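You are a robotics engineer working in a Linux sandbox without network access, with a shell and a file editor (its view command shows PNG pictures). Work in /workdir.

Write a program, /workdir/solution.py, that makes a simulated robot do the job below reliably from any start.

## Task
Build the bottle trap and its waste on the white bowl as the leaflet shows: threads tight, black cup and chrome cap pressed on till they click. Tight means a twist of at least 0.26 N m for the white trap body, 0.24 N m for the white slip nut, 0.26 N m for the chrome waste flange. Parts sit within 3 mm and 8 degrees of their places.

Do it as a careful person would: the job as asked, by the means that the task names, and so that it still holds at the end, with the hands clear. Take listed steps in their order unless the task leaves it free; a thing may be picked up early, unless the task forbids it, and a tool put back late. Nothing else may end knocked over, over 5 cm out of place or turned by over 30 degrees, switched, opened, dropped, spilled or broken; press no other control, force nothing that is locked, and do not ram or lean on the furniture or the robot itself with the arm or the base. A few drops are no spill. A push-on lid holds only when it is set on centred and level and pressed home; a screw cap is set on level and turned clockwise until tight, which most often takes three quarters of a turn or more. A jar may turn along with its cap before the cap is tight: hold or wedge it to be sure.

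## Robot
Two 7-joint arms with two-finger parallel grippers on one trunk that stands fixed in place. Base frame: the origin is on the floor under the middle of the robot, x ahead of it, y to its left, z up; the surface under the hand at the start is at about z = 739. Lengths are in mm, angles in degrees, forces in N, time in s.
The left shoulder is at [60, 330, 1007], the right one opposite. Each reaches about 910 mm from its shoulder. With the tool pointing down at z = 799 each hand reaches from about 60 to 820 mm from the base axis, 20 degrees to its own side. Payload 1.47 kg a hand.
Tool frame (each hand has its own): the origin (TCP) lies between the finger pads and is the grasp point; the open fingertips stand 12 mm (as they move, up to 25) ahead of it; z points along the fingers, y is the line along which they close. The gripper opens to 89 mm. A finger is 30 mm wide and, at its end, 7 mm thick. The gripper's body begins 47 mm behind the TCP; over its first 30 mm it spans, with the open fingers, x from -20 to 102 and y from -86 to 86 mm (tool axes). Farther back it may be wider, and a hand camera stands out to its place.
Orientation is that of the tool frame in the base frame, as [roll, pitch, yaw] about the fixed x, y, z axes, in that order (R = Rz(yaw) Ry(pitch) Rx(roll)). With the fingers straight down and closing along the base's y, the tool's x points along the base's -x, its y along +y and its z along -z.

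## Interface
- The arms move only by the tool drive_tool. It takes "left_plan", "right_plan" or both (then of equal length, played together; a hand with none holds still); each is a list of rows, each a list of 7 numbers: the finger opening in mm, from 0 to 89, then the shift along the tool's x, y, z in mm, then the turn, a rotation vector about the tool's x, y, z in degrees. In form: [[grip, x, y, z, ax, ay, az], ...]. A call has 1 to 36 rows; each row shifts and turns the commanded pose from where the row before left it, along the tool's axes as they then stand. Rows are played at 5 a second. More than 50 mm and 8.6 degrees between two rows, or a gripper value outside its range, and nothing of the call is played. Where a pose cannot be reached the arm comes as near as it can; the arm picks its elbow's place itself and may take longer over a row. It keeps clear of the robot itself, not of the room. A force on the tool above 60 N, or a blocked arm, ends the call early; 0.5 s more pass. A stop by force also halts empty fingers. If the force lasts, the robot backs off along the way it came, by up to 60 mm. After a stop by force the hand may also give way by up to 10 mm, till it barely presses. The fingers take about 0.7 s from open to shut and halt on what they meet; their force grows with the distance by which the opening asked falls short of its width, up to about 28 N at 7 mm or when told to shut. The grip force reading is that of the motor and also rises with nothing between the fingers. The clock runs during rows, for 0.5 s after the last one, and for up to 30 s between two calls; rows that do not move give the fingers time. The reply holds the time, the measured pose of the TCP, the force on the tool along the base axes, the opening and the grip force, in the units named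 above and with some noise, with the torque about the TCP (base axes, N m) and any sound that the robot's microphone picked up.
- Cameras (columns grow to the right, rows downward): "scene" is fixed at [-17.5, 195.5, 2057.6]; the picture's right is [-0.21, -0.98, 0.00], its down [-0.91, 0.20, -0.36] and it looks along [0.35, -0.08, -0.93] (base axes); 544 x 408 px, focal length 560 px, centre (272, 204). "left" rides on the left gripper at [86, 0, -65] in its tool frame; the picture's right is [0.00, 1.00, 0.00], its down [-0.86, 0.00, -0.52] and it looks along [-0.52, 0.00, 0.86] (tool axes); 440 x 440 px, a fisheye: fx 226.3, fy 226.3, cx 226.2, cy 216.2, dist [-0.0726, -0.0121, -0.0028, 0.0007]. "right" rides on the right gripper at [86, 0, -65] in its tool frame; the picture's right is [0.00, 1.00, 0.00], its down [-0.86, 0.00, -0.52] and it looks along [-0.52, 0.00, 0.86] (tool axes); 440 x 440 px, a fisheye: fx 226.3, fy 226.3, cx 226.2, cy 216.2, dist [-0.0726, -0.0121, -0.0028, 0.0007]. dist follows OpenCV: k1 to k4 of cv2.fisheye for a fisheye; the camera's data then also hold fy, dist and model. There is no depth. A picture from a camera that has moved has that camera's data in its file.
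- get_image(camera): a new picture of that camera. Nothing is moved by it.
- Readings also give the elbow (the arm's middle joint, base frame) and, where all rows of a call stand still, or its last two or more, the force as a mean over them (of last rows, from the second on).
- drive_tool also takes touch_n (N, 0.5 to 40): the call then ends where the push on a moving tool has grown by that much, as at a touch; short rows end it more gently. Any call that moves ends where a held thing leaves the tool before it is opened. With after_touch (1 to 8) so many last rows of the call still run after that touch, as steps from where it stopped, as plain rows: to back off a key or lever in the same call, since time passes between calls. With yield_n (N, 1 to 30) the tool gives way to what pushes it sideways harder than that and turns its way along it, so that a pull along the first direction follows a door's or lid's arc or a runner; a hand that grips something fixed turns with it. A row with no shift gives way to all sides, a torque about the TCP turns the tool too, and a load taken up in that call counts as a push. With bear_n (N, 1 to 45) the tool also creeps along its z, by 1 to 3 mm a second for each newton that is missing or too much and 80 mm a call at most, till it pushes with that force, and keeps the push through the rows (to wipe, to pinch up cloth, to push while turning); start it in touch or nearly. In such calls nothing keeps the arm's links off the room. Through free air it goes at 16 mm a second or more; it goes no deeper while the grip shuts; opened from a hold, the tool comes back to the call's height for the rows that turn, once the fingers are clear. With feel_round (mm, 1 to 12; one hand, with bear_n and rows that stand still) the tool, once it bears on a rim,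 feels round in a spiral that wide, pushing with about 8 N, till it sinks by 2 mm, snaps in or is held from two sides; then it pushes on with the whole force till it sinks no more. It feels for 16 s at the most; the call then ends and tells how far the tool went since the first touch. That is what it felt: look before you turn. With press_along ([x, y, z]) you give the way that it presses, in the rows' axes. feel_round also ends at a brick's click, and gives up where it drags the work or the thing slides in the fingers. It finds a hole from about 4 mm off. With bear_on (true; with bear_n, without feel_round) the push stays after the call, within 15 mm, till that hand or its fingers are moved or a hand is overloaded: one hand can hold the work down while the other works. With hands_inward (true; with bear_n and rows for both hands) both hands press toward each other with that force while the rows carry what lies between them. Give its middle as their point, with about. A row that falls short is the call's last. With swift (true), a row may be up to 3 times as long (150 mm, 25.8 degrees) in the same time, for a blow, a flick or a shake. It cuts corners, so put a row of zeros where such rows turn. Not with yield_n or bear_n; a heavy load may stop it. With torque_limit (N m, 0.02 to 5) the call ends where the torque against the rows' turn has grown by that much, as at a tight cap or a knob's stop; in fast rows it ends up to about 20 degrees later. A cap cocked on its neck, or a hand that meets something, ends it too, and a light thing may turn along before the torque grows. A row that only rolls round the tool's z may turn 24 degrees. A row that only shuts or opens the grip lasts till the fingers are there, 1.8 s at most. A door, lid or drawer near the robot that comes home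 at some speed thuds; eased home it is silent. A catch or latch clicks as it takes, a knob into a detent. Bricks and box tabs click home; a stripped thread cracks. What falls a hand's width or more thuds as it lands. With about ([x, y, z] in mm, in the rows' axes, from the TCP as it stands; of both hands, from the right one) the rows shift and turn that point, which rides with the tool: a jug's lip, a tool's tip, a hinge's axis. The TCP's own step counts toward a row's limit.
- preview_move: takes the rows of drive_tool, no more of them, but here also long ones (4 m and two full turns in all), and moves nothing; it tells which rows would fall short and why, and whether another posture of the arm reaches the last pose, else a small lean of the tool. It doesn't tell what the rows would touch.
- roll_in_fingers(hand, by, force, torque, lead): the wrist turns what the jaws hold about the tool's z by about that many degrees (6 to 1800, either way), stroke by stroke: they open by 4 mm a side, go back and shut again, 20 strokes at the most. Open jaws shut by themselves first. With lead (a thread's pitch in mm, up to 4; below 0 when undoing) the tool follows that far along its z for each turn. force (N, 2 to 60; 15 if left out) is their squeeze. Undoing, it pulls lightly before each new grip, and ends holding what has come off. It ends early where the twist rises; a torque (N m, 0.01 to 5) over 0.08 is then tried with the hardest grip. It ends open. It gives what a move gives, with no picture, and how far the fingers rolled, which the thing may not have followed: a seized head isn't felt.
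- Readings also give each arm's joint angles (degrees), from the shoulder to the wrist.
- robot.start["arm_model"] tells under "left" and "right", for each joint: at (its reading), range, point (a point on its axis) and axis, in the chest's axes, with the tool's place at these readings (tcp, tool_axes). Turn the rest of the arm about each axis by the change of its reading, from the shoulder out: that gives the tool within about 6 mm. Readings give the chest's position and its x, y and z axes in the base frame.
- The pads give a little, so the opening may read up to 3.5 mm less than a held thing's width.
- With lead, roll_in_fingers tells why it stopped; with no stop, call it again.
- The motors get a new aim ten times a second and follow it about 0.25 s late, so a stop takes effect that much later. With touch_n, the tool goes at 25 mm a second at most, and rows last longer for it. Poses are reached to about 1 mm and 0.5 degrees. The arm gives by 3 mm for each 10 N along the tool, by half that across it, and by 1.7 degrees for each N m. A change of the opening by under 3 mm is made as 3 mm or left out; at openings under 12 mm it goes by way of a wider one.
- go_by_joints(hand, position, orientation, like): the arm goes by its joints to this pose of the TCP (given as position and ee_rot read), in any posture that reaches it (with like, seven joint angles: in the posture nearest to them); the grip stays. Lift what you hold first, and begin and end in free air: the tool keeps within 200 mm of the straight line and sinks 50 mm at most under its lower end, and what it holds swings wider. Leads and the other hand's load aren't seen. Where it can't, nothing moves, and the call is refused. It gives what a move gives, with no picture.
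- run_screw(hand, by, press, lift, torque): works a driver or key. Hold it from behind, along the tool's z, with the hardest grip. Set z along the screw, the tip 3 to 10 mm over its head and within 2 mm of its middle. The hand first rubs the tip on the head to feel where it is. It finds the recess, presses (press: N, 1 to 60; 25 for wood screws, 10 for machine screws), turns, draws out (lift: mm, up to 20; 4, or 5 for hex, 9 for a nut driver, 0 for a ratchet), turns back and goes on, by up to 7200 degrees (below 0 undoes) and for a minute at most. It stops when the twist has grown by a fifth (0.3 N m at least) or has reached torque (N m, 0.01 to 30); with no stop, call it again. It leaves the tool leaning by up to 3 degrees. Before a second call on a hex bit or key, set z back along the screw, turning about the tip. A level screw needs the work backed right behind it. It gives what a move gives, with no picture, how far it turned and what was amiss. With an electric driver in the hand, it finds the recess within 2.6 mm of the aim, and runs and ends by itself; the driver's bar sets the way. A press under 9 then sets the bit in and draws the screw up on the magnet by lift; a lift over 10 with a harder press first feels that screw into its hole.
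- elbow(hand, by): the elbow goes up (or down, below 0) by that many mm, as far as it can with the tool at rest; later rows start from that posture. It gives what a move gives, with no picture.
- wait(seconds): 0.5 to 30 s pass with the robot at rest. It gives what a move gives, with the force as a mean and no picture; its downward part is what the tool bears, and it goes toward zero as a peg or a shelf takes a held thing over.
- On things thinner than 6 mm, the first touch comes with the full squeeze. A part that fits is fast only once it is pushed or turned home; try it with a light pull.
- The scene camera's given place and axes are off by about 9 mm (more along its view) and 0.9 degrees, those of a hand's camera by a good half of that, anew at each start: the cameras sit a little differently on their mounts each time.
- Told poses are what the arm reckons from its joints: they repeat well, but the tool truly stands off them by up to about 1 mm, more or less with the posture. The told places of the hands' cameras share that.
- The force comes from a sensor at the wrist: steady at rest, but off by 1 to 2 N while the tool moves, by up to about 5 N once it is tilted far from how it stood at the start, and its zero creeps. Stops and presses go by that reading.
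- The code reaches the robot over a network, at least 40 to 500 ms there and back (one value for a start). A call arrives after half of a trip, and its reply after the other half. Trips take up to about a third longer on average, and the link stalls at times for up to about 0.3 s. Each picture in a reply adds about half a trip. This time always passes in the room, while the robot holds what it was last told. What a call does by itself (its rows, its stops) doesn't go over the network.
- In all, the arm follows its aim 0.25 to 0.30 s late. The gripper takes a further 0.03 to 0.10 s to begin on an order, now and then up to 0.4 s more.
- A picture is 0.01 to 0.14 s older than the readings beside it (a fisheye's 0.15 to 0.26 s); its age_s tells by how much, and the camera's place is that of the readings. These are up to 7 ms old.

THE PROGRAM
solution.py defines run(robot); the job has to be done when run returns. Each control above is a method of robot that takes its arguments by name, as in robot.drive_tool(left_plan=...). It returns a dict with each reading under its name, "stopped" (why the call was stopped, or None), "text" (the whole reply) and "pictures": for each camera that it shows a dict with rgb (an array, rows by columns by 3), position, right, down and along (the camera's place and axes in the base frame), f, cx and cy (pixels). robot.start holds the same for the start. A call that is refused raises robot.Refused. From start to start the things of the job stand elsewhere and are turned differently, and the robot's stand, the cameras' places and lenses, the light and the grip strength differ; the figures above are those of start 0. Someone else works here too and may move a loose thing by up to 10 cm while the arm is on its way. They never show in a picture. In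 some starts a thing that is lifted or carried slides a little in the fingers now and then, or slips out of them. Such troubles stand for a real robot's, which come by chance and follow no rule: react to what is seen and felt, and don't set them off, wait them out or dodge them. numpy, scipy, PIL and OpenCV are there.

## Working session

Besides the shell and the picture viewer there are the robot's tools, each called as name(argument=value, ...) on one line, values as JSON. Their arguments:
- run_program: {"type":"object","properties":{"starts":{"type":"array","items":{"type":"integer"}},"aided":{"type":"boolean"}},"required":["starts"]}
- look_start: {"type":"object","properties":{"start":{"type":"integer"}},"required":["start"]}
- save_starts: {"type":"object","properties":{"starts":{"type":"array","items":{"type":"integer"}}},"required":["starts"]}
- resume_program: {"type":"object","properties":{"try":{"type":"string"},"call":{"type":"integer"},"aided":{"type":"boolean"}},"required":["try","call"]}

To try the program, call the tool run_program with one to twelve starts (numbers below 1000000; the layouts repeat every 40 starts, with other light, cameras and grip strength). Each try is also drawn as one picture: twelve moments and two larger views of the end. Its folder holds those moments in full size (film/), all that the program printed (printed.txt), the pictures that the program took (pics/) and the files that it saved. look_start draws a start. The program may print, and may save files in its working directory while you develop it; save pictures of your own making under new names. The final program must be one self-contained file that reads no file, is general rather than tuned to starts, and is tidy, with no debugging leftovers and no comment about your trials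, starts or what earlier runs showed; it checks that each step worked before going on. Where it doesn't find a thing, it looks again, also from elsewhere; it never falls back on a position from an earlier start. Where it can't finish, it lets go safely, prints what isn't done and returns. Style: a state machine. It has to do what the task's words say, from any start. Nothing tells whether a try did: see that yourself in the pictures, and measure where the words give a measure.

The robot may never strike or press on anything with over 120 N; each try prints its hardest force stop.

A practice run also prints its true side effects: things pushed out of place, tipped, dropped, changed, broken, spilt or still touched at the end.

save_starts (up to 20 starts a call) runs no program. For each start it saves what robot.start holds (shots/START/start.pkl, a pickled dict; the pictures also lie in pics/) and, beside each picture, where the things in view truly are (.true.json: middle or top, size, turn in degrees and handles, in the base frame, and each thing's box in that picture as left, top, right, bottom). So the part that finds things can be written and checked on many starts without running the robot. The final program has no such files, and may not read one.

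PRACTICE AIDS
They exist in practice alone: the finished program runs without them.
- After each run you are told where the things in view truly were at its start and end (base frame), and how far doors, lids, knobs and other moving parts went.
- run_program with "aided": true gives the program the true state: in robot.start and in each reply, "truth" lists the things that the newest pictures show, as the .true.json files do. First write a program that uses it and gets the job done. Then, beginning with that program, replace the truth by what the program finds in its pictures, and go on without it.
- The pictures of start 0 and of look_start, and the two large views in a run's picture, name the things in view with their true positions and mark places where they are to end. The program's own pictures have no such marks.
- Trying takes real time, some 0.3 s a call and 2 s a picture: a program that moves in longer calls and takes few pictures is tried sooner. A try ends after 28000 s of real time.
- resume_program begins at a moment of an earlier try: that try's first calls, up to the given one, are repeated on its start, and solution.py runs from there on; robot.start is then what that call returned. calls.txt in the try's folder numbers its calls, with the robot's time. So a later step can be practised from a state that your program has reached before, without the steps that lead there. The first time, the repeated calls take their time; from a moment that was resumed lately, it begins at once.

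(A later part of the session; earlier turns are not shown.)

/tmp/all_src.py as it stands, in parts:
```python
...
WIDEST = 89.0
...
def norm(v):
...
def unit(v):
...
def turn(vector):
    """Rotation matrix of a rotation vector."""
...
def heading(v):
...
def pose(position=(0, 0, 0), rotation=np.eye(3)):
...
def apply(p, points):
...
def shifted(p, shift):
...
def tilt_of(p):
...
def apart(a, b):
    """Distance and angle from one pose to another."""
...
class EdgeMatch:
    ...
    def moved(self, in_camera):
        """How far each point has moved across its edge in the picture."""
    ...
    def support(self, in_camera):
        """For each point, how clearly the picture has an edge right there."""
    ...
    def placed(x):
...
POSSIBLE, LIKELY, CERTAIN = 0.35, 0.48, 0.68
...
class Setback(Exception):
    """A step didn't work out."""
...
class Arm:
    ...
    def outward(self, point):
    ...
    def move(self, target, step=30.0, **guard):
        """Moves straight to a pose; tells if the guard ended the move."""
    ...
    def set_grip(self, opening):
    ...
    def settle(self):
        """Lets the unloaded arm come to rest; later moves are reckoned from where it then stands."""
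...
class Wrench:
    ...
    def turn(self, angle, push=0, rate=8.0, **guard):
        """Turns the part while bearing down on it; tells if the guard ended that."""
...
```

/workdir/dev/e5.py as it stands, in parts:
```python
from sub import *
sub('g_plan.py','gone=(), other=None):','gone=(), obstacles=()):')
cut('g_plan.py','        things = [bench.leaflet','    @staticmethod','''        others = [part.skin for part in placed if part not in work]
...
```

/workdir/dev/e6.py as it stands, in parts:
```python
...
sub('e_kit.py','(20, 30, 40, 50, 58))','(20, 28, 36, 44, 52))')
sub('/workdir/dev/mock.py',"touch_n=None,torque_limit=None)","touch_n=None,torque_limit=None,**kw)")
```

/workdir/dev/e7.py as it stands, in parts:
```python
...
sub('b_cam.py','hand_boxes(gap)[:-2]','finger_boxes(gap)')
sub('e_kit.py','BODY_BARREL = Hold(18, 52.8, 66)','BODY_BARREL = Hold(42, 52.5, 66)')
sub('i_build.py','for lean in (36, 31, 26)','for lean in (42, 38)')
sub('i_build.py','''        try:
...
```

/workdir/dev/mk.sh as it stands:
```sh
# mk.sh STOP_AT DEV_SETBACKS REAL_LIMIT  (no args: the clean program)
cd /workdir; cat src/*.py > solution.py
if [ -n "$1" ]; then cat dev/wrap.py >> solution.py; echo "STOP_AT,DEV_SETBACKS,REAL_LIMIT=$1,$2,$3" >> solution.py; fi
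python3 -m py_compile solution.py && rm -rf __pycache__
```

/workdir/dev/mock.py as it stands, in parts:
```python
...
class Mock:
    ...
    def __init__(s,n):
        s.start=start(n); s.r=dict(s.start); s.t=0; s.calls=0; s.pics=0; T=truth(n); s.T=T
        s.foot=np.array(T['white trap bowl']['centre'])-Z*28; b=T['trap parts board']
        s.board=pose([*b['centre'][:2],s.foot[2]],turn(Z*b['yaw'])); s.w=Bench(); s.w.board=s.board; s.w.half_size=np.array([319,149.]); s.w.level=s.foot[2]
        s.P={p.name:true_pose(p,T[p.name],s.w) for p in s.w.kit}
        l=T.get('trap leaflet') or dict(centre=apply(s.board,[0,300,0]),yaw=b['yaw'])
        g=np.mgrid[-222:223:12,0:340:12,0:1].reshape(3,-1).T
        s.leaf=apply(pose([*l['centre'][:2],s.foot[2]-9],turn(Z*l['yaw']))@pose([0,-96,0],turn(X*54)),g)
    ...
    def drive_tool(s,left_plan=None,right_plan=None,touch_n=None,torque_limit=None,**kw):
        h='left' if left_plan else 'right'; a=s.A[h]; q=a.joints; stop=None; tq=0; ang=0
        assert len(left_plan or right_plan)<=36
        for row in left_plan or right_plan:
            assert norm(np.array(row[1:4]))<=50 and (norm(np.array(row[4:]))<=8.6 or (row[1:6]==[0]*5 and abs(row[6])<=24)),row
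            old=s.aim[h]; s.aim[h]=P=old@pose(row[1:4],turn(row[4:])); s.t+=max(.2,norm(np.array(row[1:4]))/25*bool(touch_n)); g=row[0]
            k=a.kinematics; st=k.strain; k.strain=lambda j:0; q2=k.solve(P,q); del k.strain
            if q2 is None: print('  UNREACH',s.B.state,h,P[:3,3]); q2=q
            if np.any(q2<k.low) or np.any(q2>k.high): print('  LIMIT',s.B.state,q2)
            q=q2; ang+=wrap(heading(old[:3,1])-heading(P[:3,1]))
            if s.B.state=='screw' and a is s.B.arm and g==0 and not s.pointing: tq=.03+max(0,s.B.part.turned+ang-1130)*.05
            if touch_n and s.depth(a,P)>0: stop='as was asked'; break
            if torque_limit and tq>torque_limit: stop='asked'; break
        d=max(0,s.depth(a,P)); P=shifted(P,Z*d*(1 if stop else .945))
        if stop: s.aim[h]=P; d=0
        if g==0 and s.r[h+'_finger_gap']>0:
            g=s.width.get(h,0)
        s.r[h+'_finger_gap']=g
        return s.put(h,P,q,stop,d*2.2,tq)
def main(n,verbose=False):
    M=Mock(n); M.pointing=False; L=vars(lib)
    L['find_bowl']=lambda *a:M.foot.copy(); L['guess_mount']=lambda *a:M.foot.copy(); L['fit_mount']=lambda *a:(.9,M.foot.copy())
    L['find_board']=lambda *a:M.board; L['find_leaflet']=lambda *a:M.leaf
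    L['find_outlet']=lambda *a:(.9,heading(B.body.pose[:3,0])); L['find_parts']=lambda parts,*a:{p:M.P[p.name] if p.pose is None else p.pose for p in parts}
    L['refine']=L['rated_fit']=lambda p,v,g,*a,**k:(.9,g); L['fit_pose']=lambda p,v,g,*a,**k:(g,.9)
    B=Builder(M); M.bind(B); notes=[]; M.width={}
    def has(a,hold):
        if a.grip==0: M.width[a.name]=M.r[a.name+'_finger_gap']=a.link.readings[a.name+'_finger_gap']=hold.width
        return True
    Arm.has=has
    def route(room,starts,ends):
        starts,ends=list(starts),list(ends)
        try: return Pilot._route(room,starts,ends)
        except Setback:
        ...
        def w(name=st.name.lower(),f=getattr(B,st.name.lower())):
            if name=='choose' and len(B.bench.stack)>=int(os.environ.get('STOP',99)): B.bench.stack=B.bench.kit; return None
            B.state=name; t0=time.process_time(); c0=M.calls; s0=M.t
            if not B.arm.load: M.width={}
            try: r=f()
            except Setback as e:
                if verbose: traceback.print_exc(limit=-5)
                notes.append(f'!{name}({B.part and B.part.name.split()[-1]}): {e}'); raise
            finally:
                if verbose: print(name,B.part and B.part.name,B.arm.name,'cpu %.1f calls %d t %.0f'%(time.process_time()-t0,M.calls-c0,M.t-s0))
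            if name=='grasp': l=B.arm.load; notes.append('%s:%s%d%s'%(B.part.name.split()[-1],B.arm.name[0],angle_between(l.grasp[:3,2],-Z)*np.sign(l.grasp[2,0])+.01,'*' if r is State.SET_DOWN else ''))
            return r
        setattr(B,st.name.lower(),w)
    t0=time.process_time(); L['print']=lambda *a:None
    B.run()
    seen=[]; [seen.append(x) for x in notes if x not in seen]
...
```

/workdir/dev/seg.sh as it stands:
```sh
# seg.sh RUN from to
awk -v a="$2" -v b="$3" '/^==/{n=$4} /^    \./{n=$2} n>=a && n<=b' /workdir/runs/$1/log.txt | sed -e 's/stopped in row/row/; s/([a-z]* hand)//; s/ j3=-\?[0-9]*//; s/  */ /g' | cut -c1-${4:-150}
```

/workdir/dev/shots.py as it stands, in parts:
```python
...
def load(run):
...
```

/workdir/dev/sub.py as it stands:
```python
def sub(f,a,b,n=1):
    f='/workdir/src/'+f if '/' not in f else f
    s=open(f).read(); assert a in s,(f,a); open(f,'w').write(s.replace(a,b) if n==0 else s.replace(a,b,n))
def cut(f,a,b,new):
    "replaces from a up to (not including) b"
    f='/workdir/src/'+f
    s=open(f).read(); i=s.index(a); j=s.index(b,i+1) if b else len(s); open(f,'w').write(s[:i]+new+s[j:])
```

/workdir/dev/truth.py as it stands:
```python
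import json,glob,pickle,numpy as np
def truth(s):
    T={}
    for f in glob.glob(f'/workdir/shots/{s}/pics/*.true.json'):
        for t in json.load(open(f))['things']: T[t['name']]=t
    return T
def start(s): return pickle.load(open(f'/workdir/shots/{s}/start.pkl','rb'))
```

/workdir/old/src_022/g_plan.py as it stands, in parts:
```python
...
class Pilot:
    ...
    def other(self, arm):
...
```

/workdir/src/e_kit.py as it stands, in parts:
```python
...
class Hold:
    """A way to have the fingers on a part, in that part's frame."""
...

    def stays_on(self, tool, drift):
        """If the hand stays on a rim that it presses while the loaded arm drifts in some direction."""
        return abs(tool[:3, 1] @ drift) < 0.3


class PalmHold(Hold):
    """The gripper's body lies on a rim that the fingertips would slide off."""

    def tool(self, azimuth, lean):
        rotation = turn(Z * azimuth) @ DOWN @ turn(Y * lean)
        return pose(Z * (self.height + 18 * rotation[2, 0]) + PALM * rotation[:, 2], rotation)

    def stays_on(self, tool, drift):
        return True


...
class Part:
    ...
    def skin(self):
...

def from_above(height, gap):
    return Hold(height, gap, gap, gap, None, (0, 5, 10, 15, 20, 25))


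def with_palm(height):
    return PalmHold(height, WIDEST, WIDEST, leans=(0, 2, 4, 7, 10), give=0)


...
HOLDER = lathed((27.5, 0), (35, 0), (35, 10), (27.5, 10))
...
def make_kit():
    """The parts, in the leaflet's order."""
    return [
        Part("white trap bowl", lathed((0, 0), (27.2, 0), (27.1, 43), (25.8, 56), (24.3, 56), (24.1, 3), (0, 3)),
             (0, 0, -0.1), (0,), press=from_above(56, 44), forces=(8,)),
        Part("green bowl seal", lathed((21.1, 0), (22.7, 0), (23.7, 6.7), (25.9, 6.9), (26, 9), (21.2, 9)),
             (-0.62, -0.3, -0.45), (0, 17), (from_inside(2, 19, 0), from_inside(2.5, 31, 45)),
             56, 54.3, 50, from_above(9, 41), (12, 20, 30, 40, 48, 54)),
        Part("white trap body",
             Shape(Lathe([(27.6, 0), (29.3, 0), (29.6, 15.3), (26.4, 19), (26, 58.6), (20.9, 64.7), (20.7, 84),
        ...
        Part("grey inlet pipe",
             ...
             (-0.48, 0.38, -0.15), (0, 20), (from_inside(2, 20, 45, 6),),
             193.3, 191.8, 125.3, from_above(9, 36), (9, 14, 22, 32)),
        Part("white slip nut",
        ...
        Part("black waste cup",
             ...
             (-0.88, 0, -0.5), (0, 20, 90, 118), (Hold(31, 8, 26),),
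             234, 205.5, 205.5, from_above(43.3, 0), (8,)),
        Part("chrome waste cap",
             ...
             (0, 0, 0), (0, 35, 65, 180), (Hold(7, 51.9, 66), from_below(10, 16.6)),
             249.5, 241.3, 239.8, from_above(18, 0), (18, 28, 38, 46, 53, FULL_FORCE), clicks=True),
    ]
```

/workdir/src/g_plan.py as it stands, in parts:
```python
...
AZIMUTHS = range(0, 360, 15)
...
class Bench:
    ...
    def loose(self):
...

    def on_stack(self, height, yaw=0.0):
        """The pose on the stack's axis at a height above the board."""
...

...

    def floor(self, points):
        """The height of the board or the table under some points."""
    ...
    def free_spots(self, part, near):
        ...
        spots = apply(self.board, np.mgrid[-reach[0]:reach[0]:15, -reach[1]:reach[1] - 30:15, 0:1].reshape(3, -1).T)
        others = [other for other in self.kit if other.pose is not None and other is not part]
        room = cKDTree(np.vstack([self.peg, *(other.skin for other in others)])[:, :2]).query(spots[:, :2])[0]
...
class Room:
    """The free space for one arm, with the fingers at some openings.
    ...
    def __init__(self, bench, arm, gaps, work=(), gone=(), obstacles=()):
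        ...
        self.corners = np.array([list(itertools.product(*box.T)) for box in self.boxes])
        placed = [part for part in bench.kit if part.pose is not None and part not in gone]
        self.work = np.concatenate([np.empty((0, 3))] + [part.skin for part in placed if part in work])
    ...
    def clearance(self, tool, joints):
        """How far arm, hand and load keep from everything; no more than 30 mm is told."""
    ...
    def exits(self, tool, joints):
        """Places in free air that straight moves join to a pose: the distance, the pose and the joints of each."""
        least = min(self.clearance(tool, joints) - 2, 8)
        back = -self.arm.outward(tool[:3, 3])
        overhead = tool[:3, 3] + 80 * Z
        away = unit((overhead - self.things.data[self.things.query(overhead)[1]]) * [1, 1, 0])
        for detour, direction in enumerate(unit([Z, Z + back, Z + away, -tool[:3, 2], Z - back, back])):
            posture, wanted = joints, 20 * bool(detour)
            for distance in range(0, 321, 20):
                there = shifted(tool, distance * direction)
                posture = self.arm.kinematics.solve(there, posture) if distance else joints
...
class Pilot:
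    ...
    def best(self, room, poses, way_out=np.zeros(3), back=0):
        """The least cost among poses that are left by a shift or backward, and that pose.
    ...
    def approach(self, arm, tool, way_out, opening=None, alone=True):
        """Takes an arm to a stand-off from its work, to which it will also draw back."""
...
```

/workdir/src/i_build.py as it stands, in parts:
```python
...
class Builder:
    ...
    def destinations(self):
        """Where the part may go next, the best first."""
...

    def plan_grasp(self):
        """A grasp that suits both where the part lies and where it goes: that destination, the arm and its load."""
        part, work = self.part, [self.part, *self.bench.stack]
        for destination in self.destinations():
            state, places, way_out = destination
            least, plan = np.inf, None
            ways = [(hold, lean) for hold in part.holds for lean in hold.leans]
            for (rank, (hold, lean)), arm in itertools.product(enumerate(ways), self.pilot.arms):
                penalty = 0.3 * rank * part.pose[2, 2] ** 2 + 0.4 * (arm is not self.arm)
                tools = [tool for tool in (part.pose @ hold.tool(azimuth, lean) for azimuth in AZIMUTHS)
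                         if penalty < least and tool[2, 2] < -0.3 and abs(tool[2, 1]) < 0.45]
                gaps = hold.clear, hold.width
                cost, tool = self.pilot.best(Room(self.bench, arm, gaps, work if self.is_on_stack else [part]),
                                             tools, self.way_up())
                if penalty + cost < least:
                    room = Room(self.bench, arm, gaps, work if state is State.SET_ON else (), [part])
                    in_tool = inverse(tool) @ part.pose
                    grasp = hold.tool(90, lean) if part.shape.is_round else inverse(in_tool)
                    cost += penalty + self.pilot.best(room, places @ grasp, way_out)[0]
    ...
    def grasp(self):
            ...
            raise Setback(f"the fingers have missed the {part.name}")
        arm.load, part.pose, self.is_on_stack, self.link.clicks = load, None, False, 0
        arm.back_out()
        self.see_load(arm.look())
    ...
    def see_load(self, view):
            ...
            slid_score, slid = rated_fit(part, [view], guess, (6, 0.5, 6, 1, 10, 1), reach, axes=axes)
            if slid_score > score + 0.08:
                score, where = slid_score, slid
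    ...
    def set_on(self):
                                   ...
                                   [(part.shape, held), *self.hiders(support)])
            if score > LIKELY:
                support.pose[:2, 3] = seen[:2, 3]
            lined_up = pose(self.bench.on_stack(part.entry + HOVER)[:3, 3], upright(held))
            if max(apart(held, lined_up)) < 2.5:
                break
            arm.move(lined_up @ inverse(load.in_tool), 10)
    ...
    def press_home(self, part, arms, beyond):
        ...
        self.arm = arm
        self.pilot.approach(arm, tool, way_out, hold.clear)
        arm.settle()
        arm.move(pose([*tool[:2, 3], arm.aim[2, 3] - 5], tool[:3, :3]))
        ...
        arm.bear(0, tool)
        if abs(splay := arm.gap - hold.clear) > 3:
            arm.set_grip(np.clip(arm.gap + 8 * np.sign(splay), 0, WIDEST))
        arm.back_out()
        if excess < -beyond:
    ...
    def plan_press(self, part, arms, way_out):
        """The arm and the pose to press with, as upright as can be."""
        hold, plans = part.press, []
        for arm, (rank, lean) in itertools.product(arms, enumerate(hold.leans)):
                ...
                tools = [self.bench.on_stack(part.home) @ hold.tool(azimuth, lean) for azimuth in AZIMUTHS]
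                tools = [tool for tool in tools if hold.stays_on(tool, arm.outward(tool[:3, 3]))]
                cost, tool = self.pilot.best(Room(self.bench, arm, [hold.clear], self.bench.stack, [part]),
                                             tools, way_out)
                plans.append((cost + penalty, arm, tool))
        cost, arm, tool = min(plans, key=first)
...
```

```bash
cd /workdir/dev; sh seg.sh 039_start1045 0 9999 150 | grep -A36 "== set_on catcher"; sh seg.sh 039_start1043 0 9999 150 | grep -A46 "== set_on cap" | cut -c1-150
```

```text
== set_on catcher 614 1073s real 2567
 . 615 1075s l go<approach 3 [ 399.6 -178.5 933.3] F [-0.4 0.1 -0.1] Tz 0.00 g 8.1 
 . 616 1076s l go<approach J [ 499.6 110.3 1075.5] F [-0.2 0. -0.2] Tz 0.00 g 8.1 dq2
 . 617 1077s l go<approach 2 [ 499.5 110.1 1055.1] F [-0.1 -0.1 -0.2] Tz 0.00 g 8.1 
 fit see_load catcher 0.85 moved [ 0.3 -0.1 -0. ] true [501.0, 110.0, 1022.0] z251 yaw90 t0 err [-0.6 0.1 -0.4] t0.3 yaw60
 fit see_load catcher 0.86 moved [ 0.3 -0.1 -0.2] true [501.0, 110.0, 1022.0] z251 yaw90 t0 err [-0.5 0.2 -0.6] t0.4 yaw60
 fit see_load catcher 0.86 moved [ 0.3 -0.1 -0.2] true [501.0, 110.0, 1022.0] z251 yaw90 t0 err [-0.5 0.2 -0.7] t0.4 yaw60
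 support 0.80 [ 0. -0.3 -0.1] true [499.0, 110.0, 967.0] z202 yaw-86 t0 err [ 0.4 -0. 0.7] t0.0 yaw-86
 . 620 1080s l set_on<run 3 [ 498.4 110. 1042.9] F [-0.1 -0.4 -0.1] Tz 0.00 g 8.1 
 . 621 1083s l lower<set_on 17 [ 498.8 109.8 1029.1] F [-0.1 0.1 0.2] Tz 0.00 g 8.1 row 10 : TOUCH
 . 622 1084s l lower<set_on 10 [ 498.9 110.7 1029.1] F [-0.3 -0.2 -0.1] Tz -0.01 g 8.1 row 4 : TOUCH
 . 623 1085s l lower<set_on 2 [ 499.3 110. 1030.9] F [-0.7 0.1 -1.1] Tz -0.01 g 8.1 
 . 624 1087s l lower<set_on 11 [ 499.7 109.4 1029.1] F [-0.5 0. 0.3] Tz -0.01 g 8.1 row 5 : TOUCH
 . 625 1088s l lower<set_on 2 [ 498.9 111.8 1030.9] F [ 0. -0.3 -1.5] Tz -0.01 g 8.1 
 . 626 1090s l lower<set_on 11 [ 498.9 111. 1028.9] F [-0.4 -0.4 0.5] Tz -0.01 g 8.1 row 5 : TOUCH
 . 627 1091s l lower<set_on 2 [ 497.7 111.5 1030.5] F [ 0. 0.1 -1.5] Tz 0.00 g 8.1 
 . 628 1093s l lower<set_on 11 [ 498.6 111. 1029.4] F [-0.3 -0.6 0.4] Tz 0.00 g 8.1 row 5 : TOUCH
 . 629 1094s l lower<set_on 2 [ 497.4 110.1 1030.5] F [-0.1 -0.2 -1.6] Tz -0.01 g 8.1 
 . 630 1095s l lower<set_on 11 [ 498.4 109.5 1029.1] F [-0.3 -0.3 0.5] Tz 0.00 g 8.1 row 5 : TOUCH
 . 631 1096s l lower<set_on 2 [ 498.1 109.5 1030.9] F [-0.3 0.1 -1.5] Tz 0.00 g 8.1 
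 . 632 1098s l lower<set_on 11 [ 498.5 109.9 1028.9] F [-0.3 0.1 0.7] Tz 0.00 g 8.1 row 5 : TOUCH
 . 633 1099s l lower<set_on 2 [ 500.5 110.1 1029.9] F [-0.9 0.2 -1.3] Tz -0.01 g 8.1 
 . 634 1101s l lower<set_on 11 [ 500.3 109.8 1028.9] F [-0.9 0. 0.3] Tz 0.00 g 8.1 row 5 : TOUCH
 . 635 1102s l lower<set_on 2 [ 500.1 112.4 1030.7] F [-0.3 -0.2 -1.4] Tz -0.01 g 8.1 
 . 636 1104s l lower<set_on 11 [ 500.4 110.9 1028.9] F [-0.6 -0.7 0.5] Tz 0.00 g 8.1 row 5 : TOUCH
 . 637 1105s l lower<set_on 2 [ 498.5 113. 1030.2] F [-0.7 -0.2 -1.6] Tz 0.00 g 8.1 
 . 638 1107s l lower<set_on 11 [ 499.1 111.8 1029.1] F [-0.4 -0.7 0.8] Tz 0.00 g 8.1 row 5 : TOUCH
 . 639 1108s l lower<set_on 2 [ 498.4 113.3 1030.3] F [-0.5 -0.1 -1.4] Tz -0.01 g 8.1 
 . 640 1111s l lower<set_on 11 [ 498.4 112.2 1008.9] F [-0.5 -0.6 2.6] Tz 0.00 g 8.1 
 . 641 1112s l set_grip<let_go 1 [ 498.1 113.4 1008.1] F [-0.4 -0.2 2.2] Tz 0.00 g 25.7 
 . 642 1113s l back_out<let_go 4 [ 497.9 113. 1054. ] F [-0.5 -0.3 -0.4] Tz 0.00 g 25.7 
== check catcher 642 1113s real 2727
 . 643 1114s l go<look_at 1 [ 499.3 110.7 1053.7] F [-0.2 -0.4 -0.3] Tz -0.01 g 25.7 
 . 646 1118s l go<look_at J [ 499.7 110.5 1054.1] F [ 0. -0.2 -0.3] Tz 0.00 g 25.7 dq1
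 fit find_on_stack catcher 0.78 moved [-0.3 -0.1 -1. ] true [499.0, 110.0, 976.0] z205 yaw91 t0 err [ 0.1 0.1 -0.1] t0.5 yaw0
== choose catcher 648 1120s real 2733
== locate cap 648 1120s real 2733
== set_on cap 862 1504s real 3453
 . 863 1506s l go<approach 4 [ 634.4 -185.1 902.8] F [ 0.1 0.1 -0.6] Tz 0.00 g 51.5 
 . 864 1508s l go<approach J [ 665.4 69.6 1070.4] F [ 0.1 -0.2 -0.2] Tz 0.01 g 51.2 dq1
 . 865 1509s l go<approach 2 [ 665.6 68.1 1049.6] F [-0.1 0.1 -0.1] Tz 0.01 g 51.2 
 fit see_load cap 0.84 moved [ 0.5 -0.2 -0.1] true [669.0, 67.0, 1023.0] z260 yaw-74 t2 err [ 1.7 -1.8 3.4] t0.3 yaw15
 fit see_load cap 0.91 moved [-2.7 1.7 -5. ] true [669.0, 67.0, 1023.0] z260 yaw-74 t2 err [-1.2 -0.1 -1.4] t1.7 yaw15
 fit see_load cap 0.91 moved [-2.7 1.7 -5. ] true [669.0, 67.0, 1023.0] z260 yaw-74 t2 err [-1.2 -0.1 -1.5] t1.7 yaw15
 support 0.00 [0. 0. 0.] true [670.0, 67.0, 979.0] z204 yaw-154 t0 err [ 0. -0.8 0.6] t0.0 yaw0
 . 868 1511s l set_on<run 2 [ 664.8 69.8 1037.7] F [ 0.1 0. -0.1] Tz 0.01 g 51.2 
 . 869 1513s l lower<set_on 7 [ 665.1 69.7 1037.1] F [0. 0.1 0. ] Tz 0.01 g 51.2 row 4 : TOUCH
 . 870 1515s l lower<set_on 7 [ 664.9 68.9 1027.8] F [ 0.3 -0.2 5.4] Tz 0.00 g 51.2 
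 . 871 1516s l lower<set_on 1 [ 664.8 68.9 1027.8] F [ 0.2 -0.3 5.3] Tz 0.00 g 51.2 
 . 872 1517s l lower<set_on 2 [ 665.4 69.1 1027.9] F [ 0.1 -0.2 3.8] Tz -0.01 g 51.2 
 . 873 1518s l lower<set_on 1 [ 665.6 68.8 1027.7] F [-0.4 0.1 6. ] Tz 0.00 g 51.2 
 . 874 1519s l lower<set_on 2 [ 665.1 69.2 1027.8] F [ 0.4 -0.3 3.7] Tz 0.00 g 51.2 
 . 875 1520s l lower<set_on 1 [ 665. 69.9 1027.7] F [ 0.3 -0.6 5.3] Tz -0.01 g 51.2 
 . 876 1521s l lower<set_on 2 [ 664.5 69.6 1027.8] F [ 0.4 -0.4 3.2] Tz 0.00 g 51.2 
 . 877 1522s l lower<set_on 1 [ 664.1 69.5 1027.8] F [ 0.4 -0.4 5. ] Tz 0.00 g 51.2 
 . 878 1523s l lower<set_on 2 [ 664.4 69.3 1027.9] F [ 0.3 -0.3 3.5] Tz 0.00 g 51.2 
 . 879 1524s l lower<set_on 1 [ 664.5 68.5 1027.9] F [0.1 0. 5.7] Tz 0.01 g 51.2 
 . 880 1525s l lower<set_on 2 [ 665.3 68.4 1027.8] F [-0.2 0.2 3.8] Tz 0.00 g 51.2 
 . 881 1526s l lower<set_on 1 [ 665.6 68.4 1027.7] F [-0.4 0.3 6. ] Tz 0.00 g 51.2 
 . 882 1527s l bear<set_on 2 [ 665.3 68.7 1027.5] F [ 0. -0.2 12.3] Tz 0.01 g 51.2 
 . 883 1528s l bear<set_on 3 [ 665.6 68.5 1027.8] F [ 0.1 -0.1 2.4] Tz 0.00 g 51.2 
 . 884 1529s l set_grip<let_go 1 [ 665.1 68.7 1027.2] F [-0.1 0. 0.2] Tz 0.00 g 66.5 
 . 885 1531s l back_out<let_go 3 [ 665.1 68.7 1059.9] F [ 0.1 0. -0.3] Tz 0.01 g 66.5 
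== press cap 885 1531s real 3536
 . 886 1532s l set_grip<go 1 [ 665.1 68.6 1059.8] F [-0.1 0.3 0. ] Tz 0.00 g 0.0 
 . 887 1533s l go<approach J [ 675.4 63.4 1066.7] F [-0.1 0.2 0.2] Tz 0.00 g 0.0 dq0
 . 889 1536s l press_home<press 1 [ 675.8 62.5 1062. ] F [0.1 0.2 0.2] Tz 0.00 g 0.0 
 . 890 1539s l press_with<press_home 14 [ 675.8 62.7 1037.6] F [-0.1 0.1 0.8] Tz 0.01 g 0.0 row 14 : TOUCH
 . 891 1541s l bear<press_with 4 [ 675.1 63.2 1037.4] F [ 0.4 -0.3 15.3] Tz 0.01 g 0.0 
 . 892 1542s l bear<press_with 3 [ 675. 63.1 1037.2] F [ 0.8 -0.4 23.1] Tz 0.01 g 0.0 
 . 893 1543s l bear<press_with 3 [ 675.1 63.2 1036. ] F [ 1.4 -0.6 32.3] Tz -0.01 g 0.0 heard: snap
 . 894 1546s l bear<press_home 8 [ 675.3 62.9 1036.5] F [-0.1 0. 2. ] Tz 0.01 g 0.0 
 . 895 1547s l back_out<press_home 3 [ 674.9 63.1 1066.1] F [ 0. 0.1 -0.2] Tz 0.01 g 0.0 
 pressed cap 0.6 clicks 1
== check cap 895 1547s real 3579
 . 896 1548s l go<look_at J [ 657.3 71.8 1064.5] F [0.1 0.1 0.3] Tz 0.00 g 0.0 dq0
 . 899 1552s l go<look_at J [ 657.1 72. 1064.4] F [0.1 0. 0.2] Tz 0.00 g 0.0 dq2
 fit find_on_stack cap 0.80 moved [-0.9 -0.3 -0.6] true [669.0, 67.0, 1000.0] z238 yaw-75 t0 err [-0. -1.2 0.8] t1.5 yaw-0
== choose cap 901 1554s real 3586
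== finish cap 901 1554s real 3586
 . 902 1557s l go<park J [ 360. 440. 1086.9] F [0.1 0.1 0.1] Tz 0.00 g 0.0 dq1
The bottle trap is built.
RESULT END built 10 t=1557 real=3589 check(washer)@367: the blue cone washer isn't seen at its place | set_on(gasket)@628: the yellow basin gasket isn
```

View /workdir/runs/039_start1024/film.png

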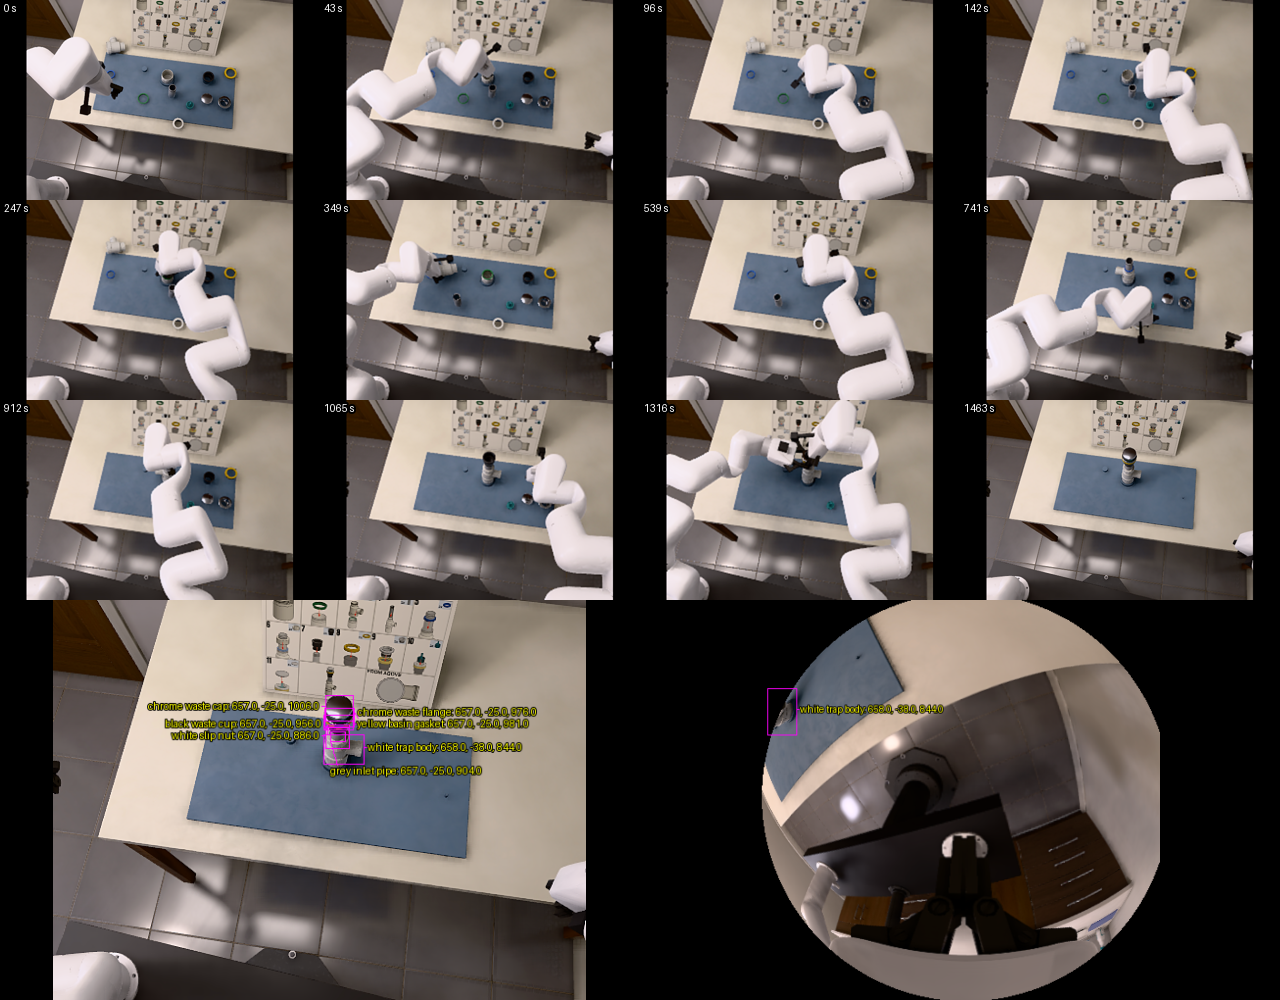

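```bash
cd /workdir/dev; cat > ed.py <<'EOF'
from sub import *
sub('e_kit.py','''def from_above(height, gap):
    return Hold(height, gap, gap, gap, None, (0, 5, 10, 15, 20, 25))
''','''def from_above(height, grip, clear):
    """The fingertips press on a part, and get off it before they leave."""
    return Hold(height, grip, clear, grip, None, (0, 5, 10, 15, 20, 25))
''')
sub('e_kit.py','PalmHold(height, WIDEST, WIDEST, leans','PalmHold(height, WIDEST, WIDEST, WIDEST, leans')
sub('e_kit.py','from_above(56, 44)','from_above(56, 44, 44)')
sub('e_kit.py','from_above(9, 41)','from_above(9, 41, 26)')
sub('e_kit.py','from_above(9, 36), (9, 14, 22, 32)','from_above(9, 36, 48), (9, 14, 22, 32, 42)')
sub('e_kit.py','from_above(43.3, 0)','from_above(43.3, 0, 0)')
sub('e_kit.py','from_above(18, 0)','from_above(18, 0, 0)')
sub('i_build.py','self.pilot.approach(arm, tool, way_out, hold.clear)\n        arm.settle()','self.pilot.approach(arm, tool, way_out, hold.grip)\n        arm.settle()')
sub('i_build.py','''        if abs(splay := arm.gap - hold.clear) > 3:
            arm.set_grip(np.clip(arm.gap + 8 * np.sign(splay), 0, WIDEST))
''','''        arm.set_grip(arm.gap + 12 if arm.gap > hold.grip + 3 else hold.clear)
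''')
sub('i_build.py','''                cost, tool = self.pilot.best(Room(self.bench, arm, [hold.clear], self.bench.stack, [part]),
                                             tools, way_out)
''','''                room = Room(self.bench, arm, [hold.grip], self.bench.stack, [part])
                cost, tool = self.pilot.best(room, tools, way_out)
''')
sub('i_build.py','''            if score > LIKELY:
                support.pose[:2, 3] = seen[:2, 3]
''','''            if score > LIKELY:
                support.pose[:2, 3] = seen[:2, 3]
            elif 0 < score < 0.3 - 0.02 * self.setbacks:
                raise Setback(f"the {support.name} is no longer seen at its place")
''')
sub('i_build.py','if slid_score > score + 0.08:','if slid_score > score + (0.04 if apart(slid, where)[0] > 3 else 0.08):')
sub('g_plan.py','''    def floor(self, points):''','''    def way_aside(self, part):
        """The least level shift that takes a loose part out from under the stack."""
        overhang = cKDTree(np.vstack([built.skin for built in self.stack])[:, :2])
        others = cKDTree(np.vstack([self.peg, self.leaflet, *(other.skin for other in self.placed(but=[part]))]))

        def room(shift):
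            return min(overhang.query((part.skin + shift)[:, :2])[0].min(), others.query(part.skin + shift)[0].min())

        if part in self.stack or overhang.query(part.skin[:, :2])[0].min() > 5:
            return np.zeros(3)
        shifts = [distance * turn(Z * azimuth)[:, 0] for distance in range(0, 50, 7) for azimuth in AZIMUTHS]
        return max(shifts, key=lambda shift: min(room(shift), 8) - 0.05 * norm(shift))

    def floor(self, points):''')
sub('g_plan.py','if part in self.stack or overhang','if overhang')
sub('g_plan.py','''    def on_stack(self, height''','''    def placed(self, but):
        """The parts whose poses are known, except for some."""
        return [part for part in self.kit if part.pose is not None and part not in but]

    def on_stack(self, height''')
sub('g_plan.py','others = [other for other in self.kit if other.pose is not None and other is not part]','others = self.placed(but=[part])')
sub('g_plan.py','placed = [part for part in bench.kit if part.pose is not None and part not in gone]','placed = bench.placed(but=gone)')
sub('i_build.py','''    def plan_grasp(self):''','''    def way_aside(self):
        return np.zeros(3) if self.is_on_stack else self.bench.way_aside(self.part)

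    def plan_grasp(self):''')
cut('i_build.py','        part, work = self.part, [self.part','                if penalty + cost < least:','''        part, work = self.part, [self.part, *self.bench.stack]
        way_up, way_aside = self.way_up(), self.way_aside()
        for destination in self.destinations():
            state, places, way_out = destination
            least, plan = np.inf, None
            ways = [(hold, lean) for hold in part.holds for lean in hold.leans]
            for (rank, (hold, lean)), arm in itertools.product(enumerate(ways), self.pilot.arms):
                penalty = 0.3 * rank * part.pose[2, 2] ** 2 + 0.4 * (arm is not self.arm)
                tools = [tool for tool in (part.pose @ hold.tool(azimuth, lean) for azimuth in AZIMUTHS)
                         if penalty < least and tool[2, 2] < -0.3 and abs(tool[2, 1]) < 0.45]
                gaps = hold.clear, hold.width
                room = Room(self.bench, arm, gaps, work if self.is_on_stack else [part])
                if way_aside.any():
                    tools = [tool for tool in tools if room.cost(shifted(tool, way_aside), way_up) < np.inf]
                cost, tool = self.pilot.best(room, tools, way_up)
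''')
sub('i_build.py','''        arm.load, part.pose, self.is_on_stack, self.link.clicks = load, None, False, 0
''','''        way_aside = self.way_aside()
        arm.load, part.pose, self.is_on_stack, self.link.clicks = load, None, False, 0
        if way_aside.any():
            arm.move(shifted(arm.aim, Z * 5), 3)
            arm.move(shifted(arm.aim, way_aside), 8)
''')
# mock: load collisions and moved parts
M='/workdir/dev/mock.py'
sub(M,'''            q=q2; ang+=''','''            if a.load and s.B.state in('grasp','set_down'):
                o=s.B.bench.placed([]); pts=apply(P@a.load.in_tool,a.load.part.shape.skin); d=cKDTree(np.vstack([x.skin for x in o])).query(pts)[0].min()
                if d<3.5: print('  HIT',s.n,s.B.state,a.load.part.name,'%.1f'%d)
            q=q2; ang+=''')
sub(M,'s.start=start(n);','s.n=n; s.start=start(n);')
sub(M,'''            if not B.arm.load: M.width={}
''','''            if not B.arm.load: M.width={}
            if name=='locate' and 'MOVE' in os.environ and B.part not in moved and B.part is B.bench.loose[0]:
                p=B.part; moved.append(p); tree=cKDTree(np.vstack([B.bench.peg,B.bench.leaflet,apply(B.bowl.pose,HOLDER.skin),*(x.skin for x in B.bench.placed([p]))]))
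                for _ in range(300):
                    if os.environ['MOVE']=='near':
                        a=heading(B.body.pose[:3,0])+rng.normal()*35 if B.body in B.bench.stack else rng.uniform(0,360)
                        sh=(M.foot+(35+p.shape.radius+rng.uniform(0,25))*turn(Z*a)[:,0]-p.middle)*[1,1,0]
                    else: sh=rng.uniform(40,100)*turn(Z*rng.uniform(0,360))[:,0]
                    sk=p.skin+sh; fl=B.bench.floor(sk); sh[2]=-(sk[:,2]-fl).min()
                    if tree.query(p.skin+sh)[0].min()>5 and np.ptp(fl)==0 and tilt_of(p.pose)%90<25: p.pose=shifted(p.pose,sh); break
                if (w:=norm(B.way_aside()))>0: notes.append('A%.0f'%w)
''')
sub(M,'notes=[]; M.width={}','notes=[]; M.width={}; moved=[]; rng=np.random.default_rng(n+int(os.environ.get("SEED",0)))')
EOF
python3 ed.py; export OMP_NUM_THREADS=1; export MOVE=near; (timeout 550 python3 mock.py 17 3 9 2 > /tmp/a1 2>&1 &  timeout 550 python3 mock.py 35 0 28 32 > /tmp/a2 2>&1; wait); cat /tmp/a1 /tmp/a2 | cut -c1-500
```

```text
17 OK cpu 102 t 1229 calls 822 pics 138 seal:r0 pipe:r0* body:r95* body:l75 W38/2.1/d47 pipe:r0 A28 !grasp(washer): there is no way to take the blue cone washer washer:l45 A21 nut:r20 A14 cup:l-19 gasket:l45 flange:r-19 !grasp(catcher): there is no way to take the teal hair catcher catcher:l10 cap:r45
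  HIT 3 grasp green bowl seal 3.3
3 OK cpu 110 t 1350 calls 926 pics 163 Pbowl/r10 seal:l0 body:l-124* body:l-85 W38/2.4/d32 pipe:l10 A21 !grasp(washer): there is no way to take the blue cone washer washer:l45 A7 nut:r30 A28 !grasp(cup): there is no way to take the black waste cup cup:r45 !grasp(gasket): there is no way to take the yellow basin gasket gasket:r45 A14 flange:r45 catcher:l20 !locate(cap): there is no viewpoint within reach !grasp(cap): there is no way to take the chrome waste cap cap:l20 Pcap/l20
9 OK cpu 89 t 1190 calls 802 pics 134 seal:r0 pipe:r0* body:l-85 W38/2.2/d41 pipe:r0 A14 !grasp(washer): there is no way to take the blue cone washer washer:r45 A21 nut:r-19 cup:l-19 A7 gasket:r45 A28 flange:r-44 !grasp(catcher): there is no way to take the teal hair catcher catcher:l0 cap:l-19
2 FAIL cpu 48 t 598 calls 404 pics 66 seal:l45 body:r110* body:l75 W38/1.7/d65 pipe:r10 washer:l45 A7 nut:r-19 !set_on(nut): there is no clear way for the right arm !set_down(nut): there is no clear way for the right arm
35 OK cpu 94 t 1488 calls 1039 pics 186 Pbowl/r10 !grasp(seal): there is no way to take the green bowl seal seal:l0 body:l-85 - W38/6.5/d-24 pipe:r20 Ppipe/l2 A21 !grasp(washer): there is no way to take the blue cone washer washer:r45 Pwasher/l10 nut:l-19 A28 cup:l-44 Pcup/l2 !grasp(gasket): there is no way to take the yellow basin gasket gasket:r45 flange:l20 !grasp(catcher): there is no way to take the teal hair catcher catcher:l20 !grasp(cap): there is no way to take the chrome waste cap cap:
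0 FAIL cpu 72 t 953 calls 657 pics 117 seal:r0 body:r95* body:r60 W38/2.1/d61 pipe:l0 A7 !grasp(washer): there is no way to take the blue cone washer washer:l45 A21 nut:l-19 A28 cup:l-19 !grasp(gasket): there is no way to take the yellow basin gasket gasket:r0 flange:l-19 !set_on(flange): there is no clear way for the left arm !set_down(flange): there is no clear way for the left arm
28 OK cpu 96 t 1330 calls 890 pics 148 Pbowl/l10 seal:r0 body:r-74 - W38/3.2/d-24 pipe:l20 A21 !grasp(washer): there is no way to take the blue cone washer washer:l45 Pwasher/r10 A28 !grasp(nut): there is no way to take the white slip nut nut:l20 A14 !grasp(cup): there is no way to take the black waste cup cup:l20 !press(cup): there is no clear way for the right arm gasket:r45 flange:r60 catcher:r-44 cap:r-19 Pcap/r15
  HIT 32 grasp white slip nut 3.4
32 OK cpu 92 t 1245 calls 837 pics 144 seal:r0 body:l-85 W38/2.5/d39 pipe:r0 A21 !grasp(washer): there is no way to take the blue cone washer washer:l45 A14 nut:l60 A28 cup:r-19 !grasp(gasket): there is no way to take the yellow basin gasket gasket:r45 A7 flange:r-9 !grasp(catcher): there is no way to take the teal hair catcher catcher:l10 cap:l-19
```

```bash
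cd /workdir/dev; export OMP_NUM_THREADS=1; export MOVE=near; (python3 mock.py -v 2 > /tmp/a1 2>&1 &  python3 mock.py -v 0 > /tmp/a2 2>&1; wait); for f in a1 a2; do grep -m1 -A10 ROUTE /tmp/$f | cut -c1-200; done; python3 mock.py -v 28 2>&1 | grep -m1 -A18 ROUTE | cut -c1-200
```

```text
ROUTE set_on from [670.09 -62.28 839.42] [17.54 58.29  0.   49.59 17.84 82.04 58.49] clear 14.162284919151569 foot [602.   0. 759.]
    end 20 [ 602.     -5.31 1020.74] [ 24.84  23.96   0.    80.26  19.52  68.28 108.73]
    end 80 [ 602.     -5.31 1080.74] [ 24.42  24.79   0.    69.42  18.58  77.88 111.74]
    end 140 [ 602.     -5.31 1140.74] [ 23.94  29.45   0.    52.4   18.22  89.77 115.2 ]
    end 35 [ 589.87  -12.57 1014.88] [ 24.79  20.92   0.    85.59  19.85  66.15 107.85]
    end 95 [ 553.48  -34.38 1057.31] [ 24.14  11.67   0.    91.44  19.46  69.56 108.44]
    end 155 [ 517.08  -56.19 1099.74] [ 23.31   3.35   0.    95.03  19.05  74.3  109.28]
    end 215 [ 480.69  -77.99 1142.16] [ 22.28  -3.98   0.    96.51  18.74  80.16 110.22]
    end 275 [ 444.29  -99.8  1184.59] [ 20.98 -10.17   0.    95.93  18.66  86.99 111.17]
set_on white slip nut right cpu 0.3 calls 0 t 0
recover white slip nut right cpu 0.0 calls 0 t 0
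ROUTE set_on from [607.    43.84 843.15] [27.91 59.59  0.   44.65 -0.71 95.74 -2.05] clear 14.11030827050895 foot [539. 106. 748.]
    end 20 [ 539.    101.16 1059.07] [ 33.37  19.93   0.    76.17 -16.66  94.99 -56.49]
    end 80 [ 539.    101.16 1119.07] [ 33.8   23.3    0.    61.42 -17.19 106.01 -59.43]
    end 35 [ 526.24  107.25 1053.22] [ 33.48  16.58   0.    81.79 -16.59  92.85 -55.73]
    end 95 [ 487.95  125.53 1095.64] [ 34.31   8.44   0.    85.67 -16.54  97.18 -56.15]
    end 155 [ 449.66  143.8  1138.07] [ 35.34   1.39   0.    87.27 -16.61 102.69 -56.73]
    end 215 [ 411.38  162.08 1180.5 ] [ 36.63  -4.44   0.    86.67 -16.89 109.22 -57.38]
    end 275 [ 373.09  180.36 1222.92] [ 38.26  -8.91   0.    83.85 -17.48 116.66 -58.06]
    end 335 [ 334.8   198.64 1265.35] [ 40.39 -11.78   0.    78.6  -18.54 124.99 -58.76]
set_on chrome waste flange left cpu 0.3 calls 0 t 0
recover chrome waste flange left cpu 0.0 calls 0 t 0
ROUTE press from [ 359.97 -439.99 1087.  ] [-20.14 -30.68   0.   125.57  -0.    85.1   -0.13] clear 30.0 foot [673. -34. 745.]
    start 0 [ 359.97 -439.99 1087.  ] [-20.14 -30.68   0.   125.57  -0.    85.1   -0.13]
    start 60 [ 359.97 -439.99 1147.  ] [-20.14 -28.16   0.   113.74  -0.    94.42  -0.13]
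    start 120 [ 359.97 -439.99 1207.  ] [-20.14 -23.82   0.    99.92  -0.   103.9   -0.13]
    start 180 [ 359.97 -439.99 1267.  ] [-20.14 -17.28   0.    83.02  -0.   114.26  -0.13]
    start 240 [ 359.97 -439.99 1327.  ] [-20.14  -6.6    0.    59.2   -0.01 127.39  -0.13]
    start 35 [ 346.69 -435.12 1101.14] [-20.14 -32.97   0.   124.8   -0.    88.17  -0.13]
    start 50 [ 348.06 -447.62 1101.14] [-22.21 -31.85   0.   124.05  -0.    87.8   -2.2 ]
    start 65 [ 359.97 -439.99 1107.  ] [-20.14 -30.04   0.   121.81  -0.    88.22  -0.13]
    end 0 [673.  -34.  948.4] [ 25.77  48.9    0.    48.12  -0.    82.98 -49.23]
    end 65 [673.  -34.  968.4] [ 25.77  50.24   0.    42.49  -0.    87.26 -49.23]
press black waste cup right cpu 2.6 calls 1 t 3
recover black waste cup right cpu 0.0 calls 0 t 0
inspect black waste cup right cpu 0.7 calls 6 t 8
ROUTE press from [ 660.18  -40.19 1018.93] [ 25.77  26.59   0.    77.46  -0.    60.95 115.78] clear 26.785440045884556 foot [673. -34. 745.]
    start 0 [ 660.18  -40.19 1018.93] [ 25.77  26.59   0.    77.46  -0.    60.95 115.78]
    start 60 [ 660.18  -40.19 1078.93] [ 25.77  27.66   0.    66.01  -0.    71.33 115.78]
    start 120 [ 660.18  -40.19 1138.93] [ 25.77  33.31   0.    46.91  -0.    84.77 115.78]
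    start 35 [ 647.45  -46.34 1033.07] [ 25.77  23.27   0.    80.08  -0.    61.65 115.78]
```

```bash
cd /workdir/dev; cat > ed.py <<'EOF'
from sub import *
cut('e_kit.py','''
    def stays_on(self, tool, drift):
        """If''','''

class PalmHold''','')
sub('e_kit.py','''
    def stays_on(self, tool, drift):
        return True
''','')
sub('i_build.py','''        """The arm and the pose to press with, as upright as can be."""
''','''        """The arm and the pose to press with. The fingers close across the way that a loaded arm drifts."""
''')
sub('i_build.py','if hold.stays_on(tool, arm.outward(tool[:3, 3]))]','if abs(tool[:3, 1] @ arm.outward(tool[:3, 3])) < 0.3]')
cut('g_plan.py','        least = min(self.clearance(tool, joints) - 2, 8)','            posture, wanted','''        back = -self.arm.outward(tool[:3, 3])
        overhead = tool[:3, 3] + 80 * Z
        away = unit((overhead - self.things.data[self.things.query(overhead)[1]]) * [1, 1, 0])
        directions = unit([Z, Z + back, Z + away, -tool[:3, 2], Z - back, back, Z])
        margins = np.minimum(self.clearance(tool, joints) - 2, [8, 8, 8, 8, 8, 8, 4])
        for detour, (direction, least) in enumerate(zip(directions, margins)):
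''')
sub('g_plan.py','[0].min() > 5:','[0].min() > 8:')
sub('g_plan.py','min(room(shift), 8)','min(room(shift), 10)')
EOF
python3 ed.py; sed -n 1,35p ../src/e_kit.py; cat > allmock2.sh <<'EOF'
cd /workdir/dev; export OMP_NUM_THREADS=1
python3 mock.py $(seq 0 2 39) > /tmp/m1 2>&1 &
python3 mock.py $(seq 1 2 39) > /tmp/m2 2>&1; wait
cat /tmp/m1 /tmp/m2 | sort -n > $1
EOF
MOVE=1 nohup sh allmock2.sh /tmp/move1.txt >/dev/null 2>&1 &
sh mk.sh 12 8 6500
```

```text
# ----------------------------------------------------------------- the kit

@dataclass(frozen=True)
class Hold:
    """A way to have the fingers on a part, in that part's frame."""
    height: float        # up to which the fingers reach along its axis
    width: float         # the opening at which they are on it
    clear: float         # the opening with which they come and go
    grip: float = 0.0    # the opening that is asked for to hold it
    depth: float = 7.0   # how far behind their ends its axis crosses them; None: at their foremost corner
    leans: tuple = (0, 10, 20, -10, 30, -20, 45, -45, 60, -60, 75, 86, -75, -86)
    ease: float = 0.0    # by which spread fingers draw in before they push it on
    give: float = 0.025  # by which the pads yield to each newton
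    corner: float = 12.0  # how far off the middle of a leaning finger's end its height is taken

    def tool(self, azimuth, lean):
        """The tool's pose; a positive lean lifts the camera."""
        rotation = turn(Z * azimuth) @ DOWN @ turn(Y * lean)
        tip = fingertip(self.width)
        corner = rotation @ [-self.corner * np.sign(lean * (90 - abs(lean))), 0, tip - 3]
        on_axis = corner if self.depth is None else rotation[:, 2] * (tip - self.depth)
        return pose([*-on_axis[:2], self.height - corner[2] + 3 * np.sign(90 - abs(lean))], rotation)


class PalmHold(Hold):
    """The gripper's body lies on a rim that the fingertips would slide off."""

    def tool(self, azimuth, lean):
        rotation = turn(Z * azimuth) @ DOWN @ turn(Y * lean)
        return pose(Z * (self.height + 18 * rotation[2, 0]) + PALM * rotation[:, 2], rotation)


@dataclass(eq=False)
class Part:
    """A part of the kit. Its frame is at its foot, with z up as it is built in."""
```

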